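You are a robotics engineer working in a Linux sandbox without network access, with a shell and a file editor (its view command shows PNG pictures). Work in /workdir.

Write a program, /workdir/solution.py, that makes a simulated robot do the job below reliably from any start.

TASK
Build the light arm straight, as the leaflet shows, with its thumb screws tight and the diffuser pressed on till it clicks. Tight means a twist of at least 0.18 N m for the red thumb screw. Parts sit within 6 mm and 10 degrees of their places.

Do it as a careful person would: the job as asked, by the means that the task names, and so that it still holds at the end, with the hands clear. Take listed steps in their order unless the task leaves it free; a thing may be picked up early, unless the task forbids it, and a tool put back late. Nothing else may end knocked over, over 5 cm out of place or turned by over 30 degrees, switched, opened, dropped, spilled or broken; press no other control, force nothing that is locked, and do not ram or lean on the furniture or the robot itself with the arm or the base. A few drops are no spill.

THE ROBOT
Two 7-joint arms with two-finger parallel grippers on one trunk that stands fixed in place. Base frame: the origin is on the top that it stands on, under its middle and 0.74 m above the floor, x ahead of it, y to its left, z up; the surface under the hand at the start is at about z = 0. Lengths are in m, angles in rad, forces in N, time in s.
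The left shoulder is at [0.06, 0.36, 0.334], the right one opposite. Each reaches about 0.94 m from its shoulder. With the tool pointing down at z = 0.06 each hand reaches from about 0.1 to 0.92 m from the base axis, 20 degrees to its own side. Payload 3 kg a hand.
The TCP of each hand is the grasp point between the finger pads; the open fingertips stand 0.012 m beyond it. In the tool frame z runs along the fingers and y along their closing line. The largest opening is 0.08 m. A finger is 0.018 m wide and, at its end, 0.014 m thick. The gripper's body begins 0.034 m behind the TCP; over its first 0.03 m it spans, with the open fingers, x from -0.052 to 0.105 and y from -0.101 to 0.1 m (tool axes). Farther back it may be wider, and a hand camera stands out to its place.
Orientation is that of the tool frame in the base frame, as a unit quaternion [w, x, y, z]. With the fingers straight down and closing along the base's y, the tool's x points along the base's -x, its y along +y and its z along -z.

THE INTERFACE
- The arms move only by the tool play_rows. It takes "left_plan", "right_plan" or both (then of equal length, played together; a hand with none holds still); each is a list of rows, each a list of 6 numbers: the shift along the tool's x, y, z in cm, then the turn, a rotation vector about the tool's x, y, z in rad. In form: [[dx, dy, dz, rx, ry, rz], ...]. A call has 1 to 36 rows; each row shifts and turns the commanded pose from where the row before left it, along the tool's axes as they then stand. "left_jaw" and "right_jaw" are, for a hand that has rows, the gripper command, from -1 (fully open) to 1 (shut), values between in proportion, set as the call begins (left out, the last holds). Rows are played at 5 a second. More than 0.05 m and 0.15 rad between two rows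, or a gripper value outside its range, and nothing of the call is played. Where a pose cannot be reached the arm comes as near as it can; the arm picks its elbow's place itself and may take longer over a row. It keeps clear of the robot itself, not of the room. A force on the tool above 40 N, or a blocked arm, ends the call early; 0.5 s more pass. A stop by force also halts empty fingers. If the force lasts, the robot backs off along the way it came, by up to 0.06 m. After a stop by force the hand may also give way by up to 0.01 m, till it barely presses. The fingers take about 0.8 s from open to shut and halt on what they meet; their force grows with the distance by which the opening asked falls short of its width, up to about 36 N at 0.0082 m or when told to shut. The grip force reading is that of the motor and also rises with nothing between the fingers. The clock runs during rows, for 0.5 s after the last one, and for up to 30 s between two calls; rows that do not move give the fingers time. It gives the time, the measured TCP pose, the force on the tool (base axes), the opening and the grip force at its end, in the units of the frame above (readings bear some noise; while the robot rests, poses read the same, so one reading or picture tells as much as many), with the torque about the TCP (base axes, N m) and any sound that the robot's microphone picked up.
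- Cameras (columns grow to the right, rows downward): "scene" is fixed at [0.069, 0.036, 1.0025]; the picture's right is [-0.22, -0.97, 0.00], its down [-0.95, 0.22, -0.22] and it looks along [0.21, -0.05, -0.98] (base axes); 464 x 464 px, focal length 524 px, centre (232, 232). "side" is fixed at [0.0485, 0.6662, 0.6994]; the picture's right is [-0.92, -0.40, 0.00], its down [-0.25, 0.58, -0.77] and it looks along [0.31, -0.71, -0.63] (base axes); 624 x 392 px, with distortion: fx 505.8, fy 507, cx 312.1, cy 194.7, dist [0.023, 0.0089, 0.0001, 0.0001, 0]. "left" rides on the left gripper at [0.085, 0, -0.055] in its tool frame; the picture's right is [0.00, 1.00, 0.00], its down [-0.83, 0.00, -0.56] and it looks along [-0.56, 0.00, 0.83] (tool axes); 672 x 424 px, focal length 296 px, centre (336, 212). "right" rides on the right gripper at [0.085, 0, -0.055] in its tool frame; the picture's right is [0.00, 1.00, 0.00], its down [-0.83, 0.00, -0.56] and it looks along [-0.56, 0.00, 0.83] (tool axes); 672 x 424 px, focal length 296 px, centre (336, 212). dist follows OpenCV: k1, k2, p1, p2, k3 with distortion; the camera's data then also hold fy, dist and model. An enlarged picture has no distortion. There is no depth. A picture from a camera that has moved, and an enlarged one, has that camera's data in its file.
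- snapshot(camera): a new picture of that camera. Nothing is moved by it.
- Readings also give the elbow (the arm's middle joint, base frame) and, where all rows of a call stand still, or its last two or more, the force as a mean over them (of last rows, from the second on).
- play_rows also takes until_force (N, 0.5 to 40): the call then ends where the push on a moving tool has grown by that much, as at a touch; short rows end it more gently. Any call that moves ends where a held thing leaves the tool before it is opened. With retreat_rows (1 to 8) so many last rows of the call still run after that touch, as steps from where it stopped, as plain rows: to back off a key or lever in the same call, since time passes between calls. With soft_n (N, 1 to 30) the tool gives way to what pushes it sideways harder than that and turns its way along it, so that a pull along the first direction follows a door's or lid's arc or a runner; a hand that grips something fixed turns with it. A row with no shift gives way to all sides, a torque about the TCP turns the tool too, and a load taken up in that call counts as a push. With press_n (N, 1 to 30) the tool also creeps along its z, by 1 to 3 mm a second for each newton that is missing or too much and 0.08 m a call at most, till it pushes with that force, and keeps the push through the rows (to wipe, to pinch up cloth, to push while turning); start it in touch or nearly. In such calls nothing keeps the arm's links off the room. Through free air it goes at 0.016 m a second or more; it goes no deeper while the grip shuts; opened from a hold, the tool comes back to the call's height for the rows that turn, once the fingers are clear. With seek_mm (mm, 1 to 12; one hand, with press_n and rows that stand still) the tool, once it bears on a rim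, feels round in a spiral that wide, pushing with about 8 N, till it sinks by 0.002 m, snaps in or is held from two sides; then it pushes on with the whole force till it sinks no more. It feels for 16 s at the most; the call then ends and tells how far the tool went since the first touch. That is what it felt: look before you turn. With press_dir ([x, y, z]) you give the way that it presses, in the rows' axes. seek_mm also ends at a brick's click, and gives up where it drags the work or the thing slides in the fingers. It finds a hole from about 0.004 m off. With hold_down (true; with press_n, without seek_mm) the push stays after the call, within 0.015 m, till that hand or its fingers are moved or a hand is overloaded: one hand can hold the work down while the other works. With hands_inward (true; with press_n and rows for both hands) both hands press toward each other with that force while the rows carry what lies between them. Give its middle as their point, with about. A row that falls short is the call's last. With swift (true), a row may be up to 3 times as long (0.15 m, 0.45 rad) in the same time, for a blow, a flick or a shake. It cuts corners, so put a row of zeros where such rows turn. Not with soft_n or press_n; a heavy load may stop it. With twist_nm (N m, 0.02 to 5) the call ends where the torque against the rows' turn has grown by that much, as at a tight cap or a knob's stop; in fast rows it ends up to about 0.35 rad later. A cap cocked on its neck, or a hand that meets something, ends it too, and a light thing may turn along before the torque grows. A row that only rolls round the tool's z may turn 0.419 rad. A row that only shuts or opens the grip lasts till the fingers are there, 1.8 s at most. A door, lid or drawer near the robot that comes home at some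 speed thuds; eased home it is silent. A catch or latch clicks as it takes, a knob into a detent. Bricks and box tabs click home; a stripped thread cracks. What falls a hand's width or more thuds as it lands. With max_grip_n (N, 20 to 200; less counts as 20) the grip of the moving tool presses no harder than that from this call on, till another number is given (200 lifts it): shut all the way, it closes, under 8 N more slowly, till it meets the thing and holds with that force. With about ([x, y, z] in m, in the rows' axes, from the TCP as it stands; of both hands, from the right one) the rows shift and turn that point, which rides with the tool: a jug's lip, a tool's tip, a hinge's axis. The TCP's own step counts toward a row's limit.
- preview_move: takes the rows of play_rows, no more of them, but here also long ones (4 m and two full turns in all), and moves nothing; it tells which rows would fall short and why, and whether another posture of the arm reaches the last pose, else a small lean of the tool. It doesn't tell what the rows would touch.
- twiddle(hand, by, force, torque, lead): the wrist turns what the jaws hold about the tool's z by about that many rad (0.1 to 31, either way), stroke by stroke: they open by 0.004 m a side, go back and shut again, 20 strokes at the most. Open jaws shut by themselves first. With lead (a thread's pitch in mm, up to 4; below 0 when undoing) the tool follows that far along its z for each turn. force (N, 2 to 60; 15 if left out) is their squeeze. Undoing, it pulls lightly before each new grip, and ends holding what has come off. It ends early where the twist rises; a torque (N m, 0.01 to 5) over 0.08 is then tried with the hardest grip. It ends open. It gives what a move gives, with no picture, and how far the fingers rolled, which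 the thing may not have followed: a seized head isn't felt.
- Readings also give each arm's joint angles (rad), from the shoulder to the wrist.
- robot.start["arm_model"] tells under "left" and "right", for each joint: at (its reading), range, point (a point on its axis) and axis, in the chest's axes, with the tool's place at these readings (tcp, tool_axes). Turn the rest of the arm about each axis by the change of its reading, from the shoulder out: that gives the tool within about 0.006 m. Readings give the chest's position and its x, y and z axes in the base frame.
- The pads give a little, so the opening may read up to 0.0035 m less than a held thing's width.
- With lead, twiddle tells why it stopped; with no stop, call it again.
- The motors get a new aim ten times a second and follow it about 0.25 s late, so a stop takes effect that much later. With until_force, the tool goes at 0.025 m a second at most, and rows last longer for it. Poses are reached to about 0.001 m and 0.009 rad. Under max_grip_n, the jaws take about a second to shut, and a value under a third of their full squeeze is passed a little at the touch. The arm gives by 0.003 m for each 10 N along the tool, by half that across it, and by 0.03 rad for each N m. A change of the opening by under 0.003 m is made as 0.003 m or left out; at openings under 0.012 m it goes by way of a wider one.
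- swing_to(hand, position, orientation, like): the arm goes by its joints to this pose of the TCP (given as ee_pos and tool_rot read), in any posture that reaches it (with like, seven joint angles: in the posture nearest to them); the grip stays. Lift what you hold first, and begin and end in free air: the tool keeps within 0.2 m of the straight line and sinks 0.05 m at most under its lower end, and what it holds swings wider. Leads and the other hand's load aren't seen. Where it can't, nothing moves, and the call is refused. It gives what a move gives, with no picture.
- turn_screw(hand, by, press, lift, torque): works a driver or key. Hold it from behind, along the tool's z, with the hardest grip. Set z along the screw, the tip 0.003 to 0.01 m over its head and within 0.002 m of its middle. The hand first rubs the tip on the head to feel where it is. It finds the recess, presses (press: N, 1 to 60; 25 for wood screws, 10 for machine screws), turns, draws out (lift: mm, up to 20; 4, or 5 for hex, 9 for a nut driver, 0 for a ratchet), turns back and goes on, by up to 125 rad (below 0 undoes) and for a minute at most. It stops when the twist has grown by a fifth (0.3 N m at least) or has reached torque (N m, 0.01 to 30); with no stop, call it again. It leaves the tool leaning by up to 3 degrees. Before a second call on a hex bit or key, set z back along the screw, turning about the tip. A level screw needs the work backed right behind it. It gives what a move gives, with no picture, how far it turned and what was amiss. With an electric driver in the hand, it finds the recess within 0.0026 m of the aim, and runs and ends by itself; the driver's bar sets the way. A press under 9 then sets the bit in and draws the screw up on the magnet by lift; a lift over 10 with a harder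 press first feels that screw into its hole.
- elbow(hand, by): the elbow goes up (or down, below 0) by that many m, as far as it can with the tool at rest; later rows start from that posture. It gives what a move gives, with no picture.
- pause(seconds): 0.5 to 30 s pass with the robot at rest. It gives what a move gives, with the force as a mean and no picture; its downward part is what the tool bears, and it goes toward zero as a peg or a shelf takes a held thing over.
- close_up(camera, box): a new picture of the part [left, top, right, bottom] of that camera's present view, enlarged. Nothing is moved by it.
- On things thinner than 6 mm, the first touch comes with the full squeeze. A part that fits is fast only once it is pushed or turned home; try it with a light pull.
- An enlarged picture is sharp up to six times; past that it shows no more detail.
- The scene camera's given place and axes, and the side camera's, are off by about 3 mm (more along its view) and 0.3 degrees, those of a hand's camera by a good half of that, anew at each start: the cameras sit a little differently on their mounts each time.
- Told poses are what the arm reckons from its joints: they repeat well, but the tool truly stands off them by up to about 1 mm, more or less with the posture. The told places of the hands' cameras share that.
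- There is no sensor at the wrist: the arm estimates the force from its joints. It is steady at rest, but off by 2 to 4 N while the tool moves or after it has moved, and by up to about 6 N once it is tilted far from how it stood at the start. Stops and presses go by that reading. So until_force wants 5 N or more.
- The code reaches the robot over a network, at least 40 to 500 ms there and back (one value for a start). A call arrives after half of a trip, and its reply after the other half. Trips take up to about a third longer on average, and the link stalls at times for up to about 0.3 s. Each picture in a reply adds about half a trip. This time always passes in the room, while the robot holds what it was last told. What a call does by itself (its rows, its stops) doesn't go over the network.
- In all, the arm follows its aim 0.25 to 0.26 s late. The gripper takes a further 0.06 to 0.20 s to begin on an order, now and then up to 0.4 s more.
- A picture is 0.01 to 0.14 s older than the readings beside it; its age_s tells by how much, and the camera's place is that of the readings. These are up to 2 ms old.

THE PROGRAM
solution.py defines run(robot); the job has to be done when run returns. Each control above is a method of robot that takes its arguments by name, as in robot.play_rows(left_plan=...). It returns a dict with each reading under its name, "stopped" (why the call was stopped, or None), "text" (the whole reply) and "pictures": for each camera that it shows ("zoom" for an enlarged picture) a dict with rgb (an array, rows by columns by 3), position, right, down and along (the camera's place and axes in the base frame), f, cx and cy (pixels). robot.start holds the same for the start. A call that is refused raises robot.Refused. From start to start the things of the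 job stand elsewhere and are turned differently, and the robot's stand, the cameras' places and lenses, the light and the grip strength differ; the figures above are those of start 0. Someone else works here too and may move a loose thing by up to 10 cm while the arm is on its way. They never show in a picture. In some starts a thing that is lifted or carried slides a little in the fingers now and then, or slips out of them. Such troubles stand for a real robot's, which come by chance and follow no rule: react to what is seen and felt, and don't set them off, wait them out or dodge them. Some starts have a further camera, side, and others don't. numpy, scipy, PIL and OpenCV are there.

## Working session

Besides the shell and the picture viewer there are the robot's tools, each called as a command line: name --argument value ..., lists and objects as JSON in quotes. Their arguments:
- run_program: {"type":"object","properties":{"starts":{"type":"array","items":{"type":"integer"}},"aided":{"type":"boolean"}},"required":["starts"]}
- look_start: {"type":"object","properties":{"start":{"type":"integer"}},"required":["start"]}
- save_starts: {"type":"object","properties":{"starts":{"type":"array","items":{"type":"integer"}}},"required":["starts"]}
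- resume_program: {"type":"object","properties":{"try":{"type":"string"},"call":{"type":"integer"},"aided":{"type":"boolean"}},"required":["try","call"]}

Start 0 reads:
time_s: 0.0
left_ee_pos: [0.4522, 0.3143, 0.3526]
left_tool_rot: [0.0, -0.002, 1.0, -0.001]
left_contact_force: [0.0, 0.0, 0.0]
left_moment: [0.0, 0.0, 0.0]
left_gripper_width: 0.0799
left_gripper_force: 0.0
left_joint angles: [0.098, -0.487, 0.016, 2.506, 0.01, 1.122, 0.11]
left_elbow: [-0.015, 0.366, 0.652]
right_ee_pos: [0.6551, -0.1644, 0.282]
right_tool_rot: [-0.001, 0.0, 1.0, 0.001]
right_contact_force: [0.0, 0.0, 0.0]
right_moment: [0.0, 0.0, 0.0]
right_gripper_width: 0.0799
right_gripper_force: 0.1
right_joint angles: [0.248, 0.281, 0.075, 1.829, -0.023, 1.033, 0.333]
right_elbow: [0.2199, -0.313, 0.6149]
chest position: [0.0, 0.0, 0.3338]
chest axes: [[1.0, 0.0, 0.0], [0.0, 1.0, 0.0], [0.0, 0.0, 1.0]]
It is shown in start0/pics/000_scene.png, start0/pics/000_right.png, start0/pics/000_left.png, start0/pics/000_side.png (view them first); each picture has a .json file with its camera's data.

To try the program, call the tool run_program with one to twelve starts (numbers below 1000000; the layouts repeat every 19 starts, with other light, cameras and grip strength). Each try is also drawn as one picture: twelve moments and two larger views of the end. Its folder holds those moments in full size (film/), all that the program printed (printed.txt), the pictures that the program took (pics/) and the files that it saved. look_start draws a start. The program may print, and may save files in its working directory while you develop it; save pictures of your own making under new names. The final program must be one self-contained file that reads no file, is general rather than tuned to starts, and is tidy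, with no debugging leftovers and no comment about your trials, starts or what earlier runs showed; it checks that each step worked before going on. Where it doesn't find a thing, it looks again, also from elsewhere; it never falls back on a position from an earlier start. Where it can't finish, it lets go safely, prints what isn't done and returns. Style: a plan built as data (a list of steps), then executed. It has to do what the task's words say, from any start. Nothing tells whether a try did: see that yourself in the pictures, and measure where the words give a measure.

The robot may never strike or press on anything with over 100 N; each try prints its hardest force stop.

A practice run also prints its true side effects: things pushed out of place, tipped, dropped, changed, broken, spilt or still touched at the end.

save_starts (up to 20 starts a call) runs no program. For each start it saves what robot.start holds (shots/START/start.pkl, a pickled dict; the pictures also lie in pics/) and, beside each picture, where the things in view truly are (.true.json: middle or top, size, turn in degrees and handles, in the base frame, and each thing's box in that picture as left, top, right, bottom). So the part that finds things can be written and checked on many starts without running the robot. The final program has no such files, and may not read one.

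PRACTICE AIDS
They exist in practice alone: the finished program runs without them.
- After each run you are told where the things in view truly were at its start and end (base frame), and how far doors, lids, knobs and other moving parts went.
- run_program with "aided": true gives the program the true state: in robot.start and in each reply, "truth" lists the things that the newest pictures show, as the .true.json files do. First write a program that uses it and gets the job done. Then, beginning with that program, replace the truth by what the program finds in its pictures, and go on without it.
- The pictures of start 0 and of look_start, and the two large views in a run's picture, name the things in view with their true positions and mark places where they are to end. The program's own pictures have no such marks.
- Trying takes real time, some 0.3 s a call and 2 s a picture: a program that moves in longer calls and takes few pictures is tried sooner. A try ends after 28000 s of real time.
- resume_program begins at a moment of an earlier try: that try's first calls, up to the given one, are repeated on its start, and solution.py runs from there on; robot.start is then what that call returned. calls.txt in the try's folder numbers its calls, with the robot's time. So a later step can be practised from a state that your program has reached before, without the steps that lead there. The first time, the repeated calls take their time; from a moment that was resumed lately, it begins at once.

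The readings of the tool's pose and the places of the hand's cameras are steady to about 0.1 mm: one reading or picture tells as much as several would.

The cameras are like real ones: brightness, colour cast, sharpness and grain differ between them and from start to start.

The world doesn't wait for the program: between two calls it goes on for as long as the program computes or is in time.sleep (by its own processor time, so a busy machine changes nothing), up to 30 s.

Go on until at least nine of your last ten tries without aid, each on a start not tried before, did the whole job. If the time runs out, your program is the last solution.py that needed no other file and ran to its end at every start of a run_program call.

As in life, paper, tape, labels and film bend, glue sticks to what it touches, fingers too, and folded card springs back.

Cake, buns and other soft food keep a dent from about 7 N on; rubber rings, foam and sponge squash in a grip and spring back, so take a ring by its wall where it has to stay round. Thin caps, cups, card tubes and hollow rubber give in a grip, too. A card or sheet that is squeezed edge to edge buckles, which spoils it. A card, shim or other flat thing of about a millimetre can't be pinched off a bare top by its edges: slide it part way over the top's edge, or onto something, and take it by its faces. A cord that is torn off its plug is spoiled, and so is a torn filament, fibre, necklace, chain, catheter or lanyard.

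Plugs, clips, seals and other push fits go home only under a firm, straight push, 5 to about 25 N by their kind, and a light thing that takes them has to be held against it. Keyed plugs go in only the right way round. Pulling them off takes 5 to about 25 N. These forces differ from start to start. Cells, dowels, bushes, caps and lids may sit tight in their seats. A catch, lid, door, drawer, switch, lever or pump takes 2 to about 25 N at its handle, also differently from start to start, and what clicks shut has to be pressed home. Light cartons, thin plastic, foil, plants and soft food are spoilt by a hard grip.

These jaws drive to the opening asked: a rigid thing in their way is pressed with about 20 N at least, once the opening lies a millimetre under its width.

```bash
cd /workdir; ls -laR . | head -50; cat start0/pics/*.json; nproc; free -g; python3 -V
```

```text
.:
total 16
drwxr-xr-x  4 agent agent 4096 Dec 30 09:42 .
drwxr-xr-x 22 root  root  4096 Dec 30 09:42 ..
drwxr-xr-x  2 agent agent 4096 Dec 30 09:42 pics
drwxr-xr-x  3 agent agent 4096 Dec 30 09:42 start0

./pics:
total 8
drwxr-xr-x 2 agent agent 4096 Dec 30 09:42 .
drwxr-xr-x 4 agent agent 4096 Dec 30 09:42 ..

./start0:
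total 12
drwxr-xr-x 3 agent agent 4096 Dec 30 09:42 .
drwxr-xr-x 4 agent agent 4096 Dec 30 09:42 ..
drwxr-xr-x 2 agent agent 4096 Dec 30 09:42 pics

./start0/pics:
total 1272
drwxr-xr-x 2 agent agent   4096 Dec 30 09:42 .
drwxr-xr-x 3 agent agent   4096 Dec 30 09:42 ..
-rw-r--r-- 1 agent agent    197 Jan  1  1970 000_left.json
-rw-r--r-- 1 agent agent 321367 Jan  1  1970 000_left.png
-rw-r--r-- 1 agent agent    182 Jan  1  1970 000_right.json
-rw-r--r-- 1 agent agent 268890 Jan  1  1970 000_right.png
-rw-r--r-- 1 agent agent    193 Jan  1  1970 000_scene.json
-rw-r--r-- 1 agent agent 323050 Jan  1  1970 000_scene.png
-rw-r--r-- 1 agent agent    275 Jan  1  1970 000_side.json
-rw-r--r-- 1 agent agent 359853 Jan  1  1970 000_side.png
{"position": [0.3672, 0.3132, 0.4076], "right": [-0.0035, 1.0, -0.0032], "down": [0.8266, 0.0047, 0.5628], "along": [0.5628, -0.0007, -0.8266], "f": 296.4, "cx": 336.0, "cy": 212.0, "age_s": 0.032}{"position": [0.5693, -0.1642, 0.336], "right": [-0.0, 1.0, -0.0], "down": [0.827, 0.0, 0.5622], "along": [0.5622, 0.0, -0.827], "f": 296.4, "cx": 336.0, "cy": 212.0, "age_s": 0.049}{"position": [0.069, 0.036, 1.0025], "right": [-0.2228, -0.9749, 0.0], "down": [-0.952, 0.2176, -0.2155], "along": [0.21, -0.048, -0.9765], "f": 523.6, "cx": 232.0, "cy": 232.0, "age_s": 0.036}{"position": [0.0485, 0.6662, 0.6994], "right": [-0.9157, -0.4018, 0.0], "down": [-0.2547, 0.5804, -0.7735], "along": [0.3108, -0.7083, -0.6338], "f": 505.8, "cx": 312.1, "cy": 194.7, "fy": 507.0, "dist": [0.023, 0.0089, 0.0001, 0.0001, 0], "model": "radial", "age_s": 0.038}2
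               total        used        free      shared  buff/cache   available
Mem:               3           0           3           0           0           3
Swap:              0           0           0
Python 3.13.15
```

View /workdir/start0/pics/000_scene.png

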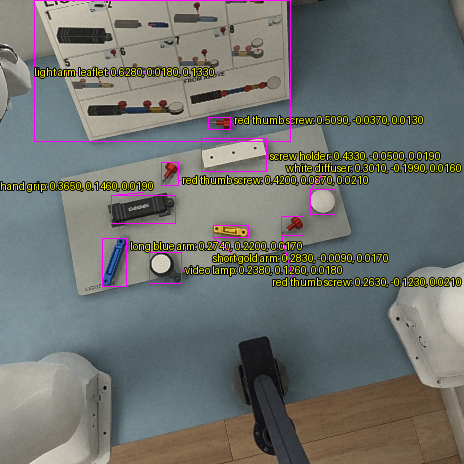

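View /workdir/start0/pics/000_right.png

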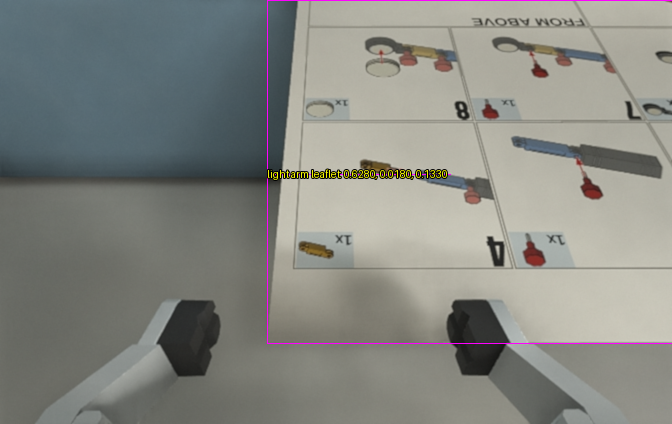

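View /workdir/start0/pics/000_left.png

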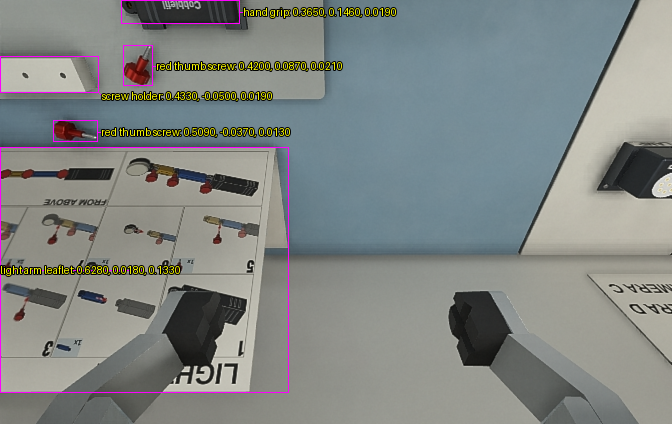

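View /workdir/start0/pics/000_side.png

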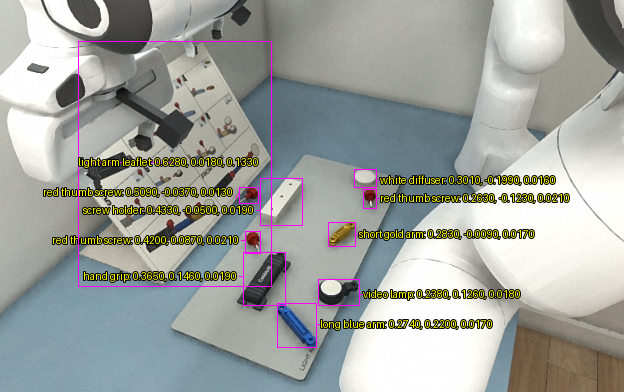

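save_starts --starts '[0,1,2,3,4,5,6,7,8,9,10,11,12,13,14,15,16,17,18]'

```text
shots/0: start.pkl, pics/000_scene.true.json, pics/000_right.true.json, pics/000_left.true.json, pics/000_side.true.json
shots/1: start.pkl, pics/000_scene.true.json, pics/000_right.true.json, pics/000_left.true.json, pics/000_side.true.json
shots/2: start.pkl, pics/000_scene.true.json, pics/000_right.true.json, pics/000_left.true.json, pics/000_side.true.json
shots/3: start.pkl, pics/000_scene.true.json, pics/000_right.true.json, pics/000_left.true.json, pics/000_side.true.json
shots/4: start.pkl, pics/000_scene.true.json, pics/000_right.true.json, pics/000_left.true.json, pics/000_side.true.json
shots/5: start.pkl, pics/000_scene.true.json, pics/000_right.true.json, pics/000_left.true.json, pics/000_side.true.json
shots/6: start.pkl, pics/000_scene.true.json, pics/000_right.true.json, pics/000_left.true.json, pics/000_side.true.json
shots/7: start.pkl, pics/000_scene.true.json, pics/000_right.true.json, pics/000_left.true.json, pics/000_side.true.json
shots/8: start.pkl, pics/000_scene.true.json, pics/000_right.true.json, pics/000_left.true.json, pics/000_side.true.json
shots/9: start.pkl, pics/000_scene.true.json, pics/000_right.true.json, pics/000_left.true.json, pics/000_side.true.json
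shots/10: start.pkl, pics/000_scene.true.json, pics/000_right.true.json, pics/000_left.true.json, pics/000_side.true.json
shots/11: start.pkl, pics/000_scene.true.json, pics/000_right.true.json, pics/000_left.true.json, pics/000_side.true.json
shots/12: start.pkl, pics/000_scene.true.json, pics/000_right.true.json, pics/000_left.true.json, pics/000_side.true.json
shots/13: start.pkl, pics/000_scene.true.json, pics/000_right.true.json, pics/000_left.true.json, pics/000_side.true.json
shots/14: start.pkl, pics/000_scene.true.json, pics/000_right.true.json, pics/000_left.true.json, pics/000_side.true.json
shots/15: start.pkl, pics/000_scene.true.json, pics/000_right.true.json, pics/000_left.true.json, pics/000_side.true.json
shots/16: start.pkl, pics/000_scene.true.json, pics/000_right.true.json, pics/000_left.true.json, pics/000_side.true.json
shots/17: start.pkl, pics/000_scene.true.json, pics/000_right.true.json, pics/000_left.true.json, pics/000_side.true.json
shots/18: start.pkl, pics/000_scene.true.json, pics/000_right.true.json, pics/000_left.true.json, pics/000_side.true.json
```

look_start --start 1

```text
time_s: 0.0
left_ee_pos: [0.5836, 0.1564, 0.3252]
left_tool_rot: [0.0, -0.001, 1.0, 0.0]
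left_contact_force: [0.0, 0.0, 0.0]
left_moment: [0.0, 0.0, 0.0]
left_gripper_width: 0.08
left_gripper_force: 0.0
left_joint angles: [0.291, 0.049, 0.082, 2.026, -0.005, 1.066, 0.375]
left_elbow: [0.151, 0.3261, 0.646]
right_ee_pos: [0.5757, -0.2588, 0.3421]
right_tool_rot: [0.0, -0.001, 1.0, 0.0]
right_contact_force: [0.0, 0.0, 0.0]
right_moment: [0.0, 0.0, 0.0]
right_gripper_width: 0.08
right_gripper_force: 0.1
right_joint angles: [0.086, -0.073, 0.106, 2.129, 0.009, 1.086, 0.187]
right_elbow: [0.1181, -0.3461, 0.6549]
chest position: [0.0001, -0.0001, 0.334]
chest axes: [[1.0, 0.0004, 0.0], [-0.0004, 1.0, 0.0], [0.0, 0.0, 1.0]]
pictures: runs/002_start1/pics/000_scene.png, runs/002_start1/pics/000_right.png, runs/002_start1/pics/000_left.png, runs/002_start1/pics/000_side.png
```

```bash
cd /workdir; cat shots/0/pics/000_scene.true.json; echo; python3 -c "
import pickle
s=pickle.load(open('shots/0/start.pkl','rb'))
for k,v in s.items():
    if k=='pictures':
        for c,p in v.items(): print(c,{a:(b if a!='rgb' else b.shape) for a,b in p.items()})
    else: print(k,repr(v))
"; ls shots/*/pics | head -30; pip list 2>/dev/null
```

```text
{"time_s": 0.0, "things": [{"name": "long blue arm", "centre": [0.274, 0.22, 0.017], "size": [0.096, 0.016, 0.018], "yaw": -30.0, "tilt": 0, "foot_top_z": [0.008, 0.026], "box": [102, 238, 126, 286]}, {"name": "short gold arm", "centre": [0.283, -0.009, 0.017], "size": [0.068, 0.016, 0.018], "yaw": 68.0, "tilt": 0, "foot_top_z": [0.008, 0.026], "box": [213, 225, 248, 237]}, {"name": "video lamp", "centre": [0.238, 0.126, 0.018], "size": [0.071, 0.046, 0.02], "yaw": 36.0, "tilt": 0, "foot_top_z": [0.008, 0.028], "box": [149, 252, 181, 283]}, {"name": "red thumb screw", "centre": [0.42, 0.087, 0.021], "size": [0.025, 0.025, 0.045], "yaw":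 48.0, "tilt": 90, "foot_top_z": [0.005, 0.037], "box": [161, 162, 178, 185]}, {"name": "red thumb screw", "centre": [0.509, -0.037, 0.013], "size": [0.025, 0.025, 0.045], "yaw": -15.0, "tilt": 90, "foot_top_z": [-0.005, 0.031], "box": [208, 117, 230, 129]}, {"name": "red thumb screw", "centre": [0.263, -0.123, 0.021], "size": [0.025, 0.025, 0.045], "yaw": -157.0, "tilt": 90, "foot_top_z": [0.003, 0.039], "box": [281, 216, 303, 235]}, {"name": "white diffuser", "centre": [0.301, -0.199, 0.016], "size": [0.048, 0.048, 0.016], "yaw": -71.0, "tilt": 0, "foot_top_z": [0.008, 0.024], "box": [310, 189, 335, 214]}, {"name": "light arm leaflet", "centre": [0.628, 0.018, 0.133], "size": [0.42, 0.193, 0.265], "yaw": -90.0, "tilt": 0, "foot_top_z": [0.0, 0.265], "box": [34, 0, 290, 141]}, {"name": "screw holder", "centre": [0.433, -0.05, 0.019], "size": [0.124, 0.036, 0.022], "yaw": -90.0, "tilt": 0, "foot_top_z": [0.008, 0.03], "box": [201, 138, 266, 171]}, {"name": "hand grip", "centre": [0.365, 0.146, 0.019], "size": [0.121, 0.032, 0.022], "yaw": -90.0, "tilt": 0, "foot_top_z": [0.008, 0.03], "box": [111, 195, 175, 223]}]}
stopped None
text 'time_s: 0.0\nleft_ee_pos: [0.4522, 0.3143, 0.3526]\nleft_tool_rot: [0.0, -0.002, 1.0, -0.001]\nleft_contact_force: [0.0, 0.0, 0.0]\nleft_moment: [0.0, 0.0, 0.0]\nleft_gripper_width: 0.0799\nleft_gripper_force: 0.0\nleft_joint angles: [0.098, -0.487, 0.016, 2.506, 0.01, 1.122, 0.11]\nleft_elbow: [-0.015, 0.366, 0.652]\nright_ee_pos: [0.6551, -0.1644, 0.282]\nright_tool_rot: [-0.001, 0.0, 1.0, 0.001]\nright_contact_force: [0.0, 0.0, 0.0]\nright_moment: [0.0, 0.0, 0.0]\nright_gripper_width: 0.0799\nright_gripper_force: 0.1\nright_joint angles: [0.248, 0.281, 0.075, 1.829, -0.023, 1.033, 0.333]\nright_elbow: [0.2199, -0.313, 0.6149]\nchest position: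 [0.0, 0.0, 0.3338]\nchest axes: [[1.0, 0.0, 0.0], [0.0, 1.0, 0.0], [0.0, 0.0, 1.0]]'
time_s 0.0
left_ee_pos [0.4522, 0.3143, 0.3526]
left_tool_rot [0.0, -0.002, 1.0, -0.001]
left_contact_force [0.0, 0.0, 0.0]
left_moment [0.0, 0.0, 0.0]
left_gripper_width 0.0799
left_gripper_force 0.0
left_joint angles [0.098, -0.487, 0.016, 2.506, 0.01, 1.122, 0.11]
left_elbow [-0.015, 0.366, 0.652]
right_ee_pos [0.6551, -0.1644, 0.282]
right_tool_rot [-0.001, 0.0, 1.0, 0.001]
right_contact_force [0.0, 0.0, 0.0]
right_moment [0.0, 0.0, 0.0]
right_gripper_width 0.0799
right_gripper_force 0.1
right_joint angles [0.248, 0.281, 0.075, 1.829, -0.023, 1.033, 0.333]
right_elbow [0.2199, -0.313, 0.6149]
chest position [0.0, 0.0, 0.3338]
chest axes [[1.0, 0.0, 0.0], [0.0, 1.0, 0.0], [0.0, 0.0, 1.0]]
scene {'position': array([0.069 , 0.036 , 1.0025]), 'right': array([-0.2228, -0.9749,  0.    ]), 'down': array([-0.952 ,  0.2176, -0.2155]), 'along': array([ 0.21  , -0.048 , -0.9765]), 'f': 523.6, 'cx': 232.0, 'cy': 232.0, 'age_s': 0.036, 'rgb': (464, 464, 3)}
right {'position': array([ 0.5693, -0.1642,  0.336 ]), 'right': array([-0.,  1., -0.]), 'down': array([0.827 , 0.    , 0.5622]), 'along': array([ 0.5622,  0.    , -0.827 ]), 'f': 296.4, 'cx': 336.0, 'cy': 212.0, 'age_s': 0.049, 'rgb': (424, 672, 3)}
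left {'position': array([0.3672, 0.3132, 0.4076]), 'right': array([-0.0035,  1.    , -0.0032]), 'down': array([0.8266, 0.0047, 0.5628]), 'along': array([ 5.628e-01, -7.000e-04, -8.266e-01]), 'f': 296.4, 'cx': 336.0, 'cy': 212.0, 'age_s': 0.032, 'rgb': (424, 672, 3)}
side {'position': array([0.0485, 0.6662, 0.6994]), 'right': array([-0.9157, -0.4018,  0.    ]), 'down': array([-0.2547,  0.5804, -0.7735]), 'along': array([ 0.3108, -0.7083, -0.6338]), 'f': 505.8, 'cx': 312.1, 'cy': 194.7, 'fy': 507.0, 'dist': array([0.023 , 0.0089, 0.0001, 0.0001, 0.    ]), 'model': 'radial', 'age_s': 0.038, 'rgb': (392, 624, 3)}
arm_model {'left': {'at': [0.09826, -0.48677, 0.01553, 2.50647, 0.01065, 1.1219, 0.11048], 'range': [[-2.86234, 2.86234], [-1.72788, 1.72788], [-2.86234, 2.86234], [0.10472, 3.03687], [-2.86234, 2.86234], [-0.57596, 3.12414], [-3.64774, 2.07694]], 'point': [[0.06, 0.36, 0.0], [0.06, 0.36, 0.0], [-0.0871, 0.3745, 0.2793], [-0.0146, 0.3661, 0.3179], [0.3648, 0.3241, 0.2256], [0.3648, 0.3241, 0.2256], [0.4523, 0.3144, 0.1186]], 'axis': [[0.0, 0.0, -1.0], [0.0981, 0.9952, 0.0], [0.4654, -0.0459, -0.8839], [0.1117, 0.9937, 0.0073], [-0.8956, 0.0975, 0.434], [0.1071, 0.9942, -0.0024], [0.0003, 0.0023, 1.0]], 'slides': [False, False, False, False, False, False, False], 'tcp': [0.4522, 0.3142, 0.0186], 'tool_axes': [[-1.0, -0.0031, 0.0003], [-0.0031, 1.0, -0.0023], [-0.0003, -0.0023, -1.0]]}, 'right': {'at': [0.24819, 0.2803, 0.07557, 1.82928, -0.02269, 1.03341, 0.33266], 'range': [[-2.86234, 2.86234], [-1.72788, 1.72788], [-2.86234, 2.86234], [0.10472, 3.03687], [-2.86234, 2.86234], [-0.57596, 3.12414], [-3.64774, 2.07694]], 'point': [[0.06, -0.36, 0.0], [0.06, -0.36, 0.0], [0.1447, -0.3385, 0.3037], [0.2199, -0.3131, 0.2809], [0.5721, -0.1933, 0.155], [0.5721, -0.1933, 0.155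], [0.6551, -0.1645, 0.048]], 'axis': [[0.0, 0.0, 1.0], [-0.2456, 0.9694, 0.0], [0.2682, 0.068, 0.961], [-0.3152, 0.9488, 0.0209], [0.8115, 0.2809, -0.5123], [-0.3263, 0.9453, 0.0014], [-0.001, 0.0012, -1.0]], 'slides': [False, False, False, False, False, False, False], 'tcp': [0.655, -0.1643, -0.052], 'tool_axes': [[-1.0, 0.0004, 0.001], [0.0004, 1.0, 0.0012], [-0.001, 0.0012, -1.0]]}}
shots/0/pics:
000_left.json
000_left.png
000_left.true.json
000_right.json
000_right.png
000_right.true.json
000_scene.json
000_scene.png
000_scene.true.json
000_side.json
000_side.png
000_side.true.json

shots/1/pics:
000_left.json
000_left.png
000_left.true.json
000_right.json
000_right.png
000_right.true.json
000_scene.json
000_scene.png
000_scene.true.json
000_side.json
000_side.png
000_side.true.json

shots/10/pics:
000_left.json
```

```bash
cd /workdir; mkdir -p tmp; python3 -c "
from PIL import Image
ims=[Image.open(f'shots/{i}/pics/000_scene.png') for i in range(19)]
print([im.size for im in ims])
for k in range(2):
    W=Image.new('RGB',(464*4,464*3))
    for i,im in enumerate(ims[k*10:k*10+10]): W.paste(im,((i%4)*464,(i//4)*464))
    W.save(f'tmp/scenes{k}.png')
"
```

```text
[(464, 464), (464, 464), (464, 464), (464, 464), (464, 464), (464, 464), (464, 464), (464, 464), (464, 464), (464, 464), (464, 464), (464, 464), (464, 464), (464, 464), (464, 464), (464, 464), (464, 464), (464, 464), (464, 464)]
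```

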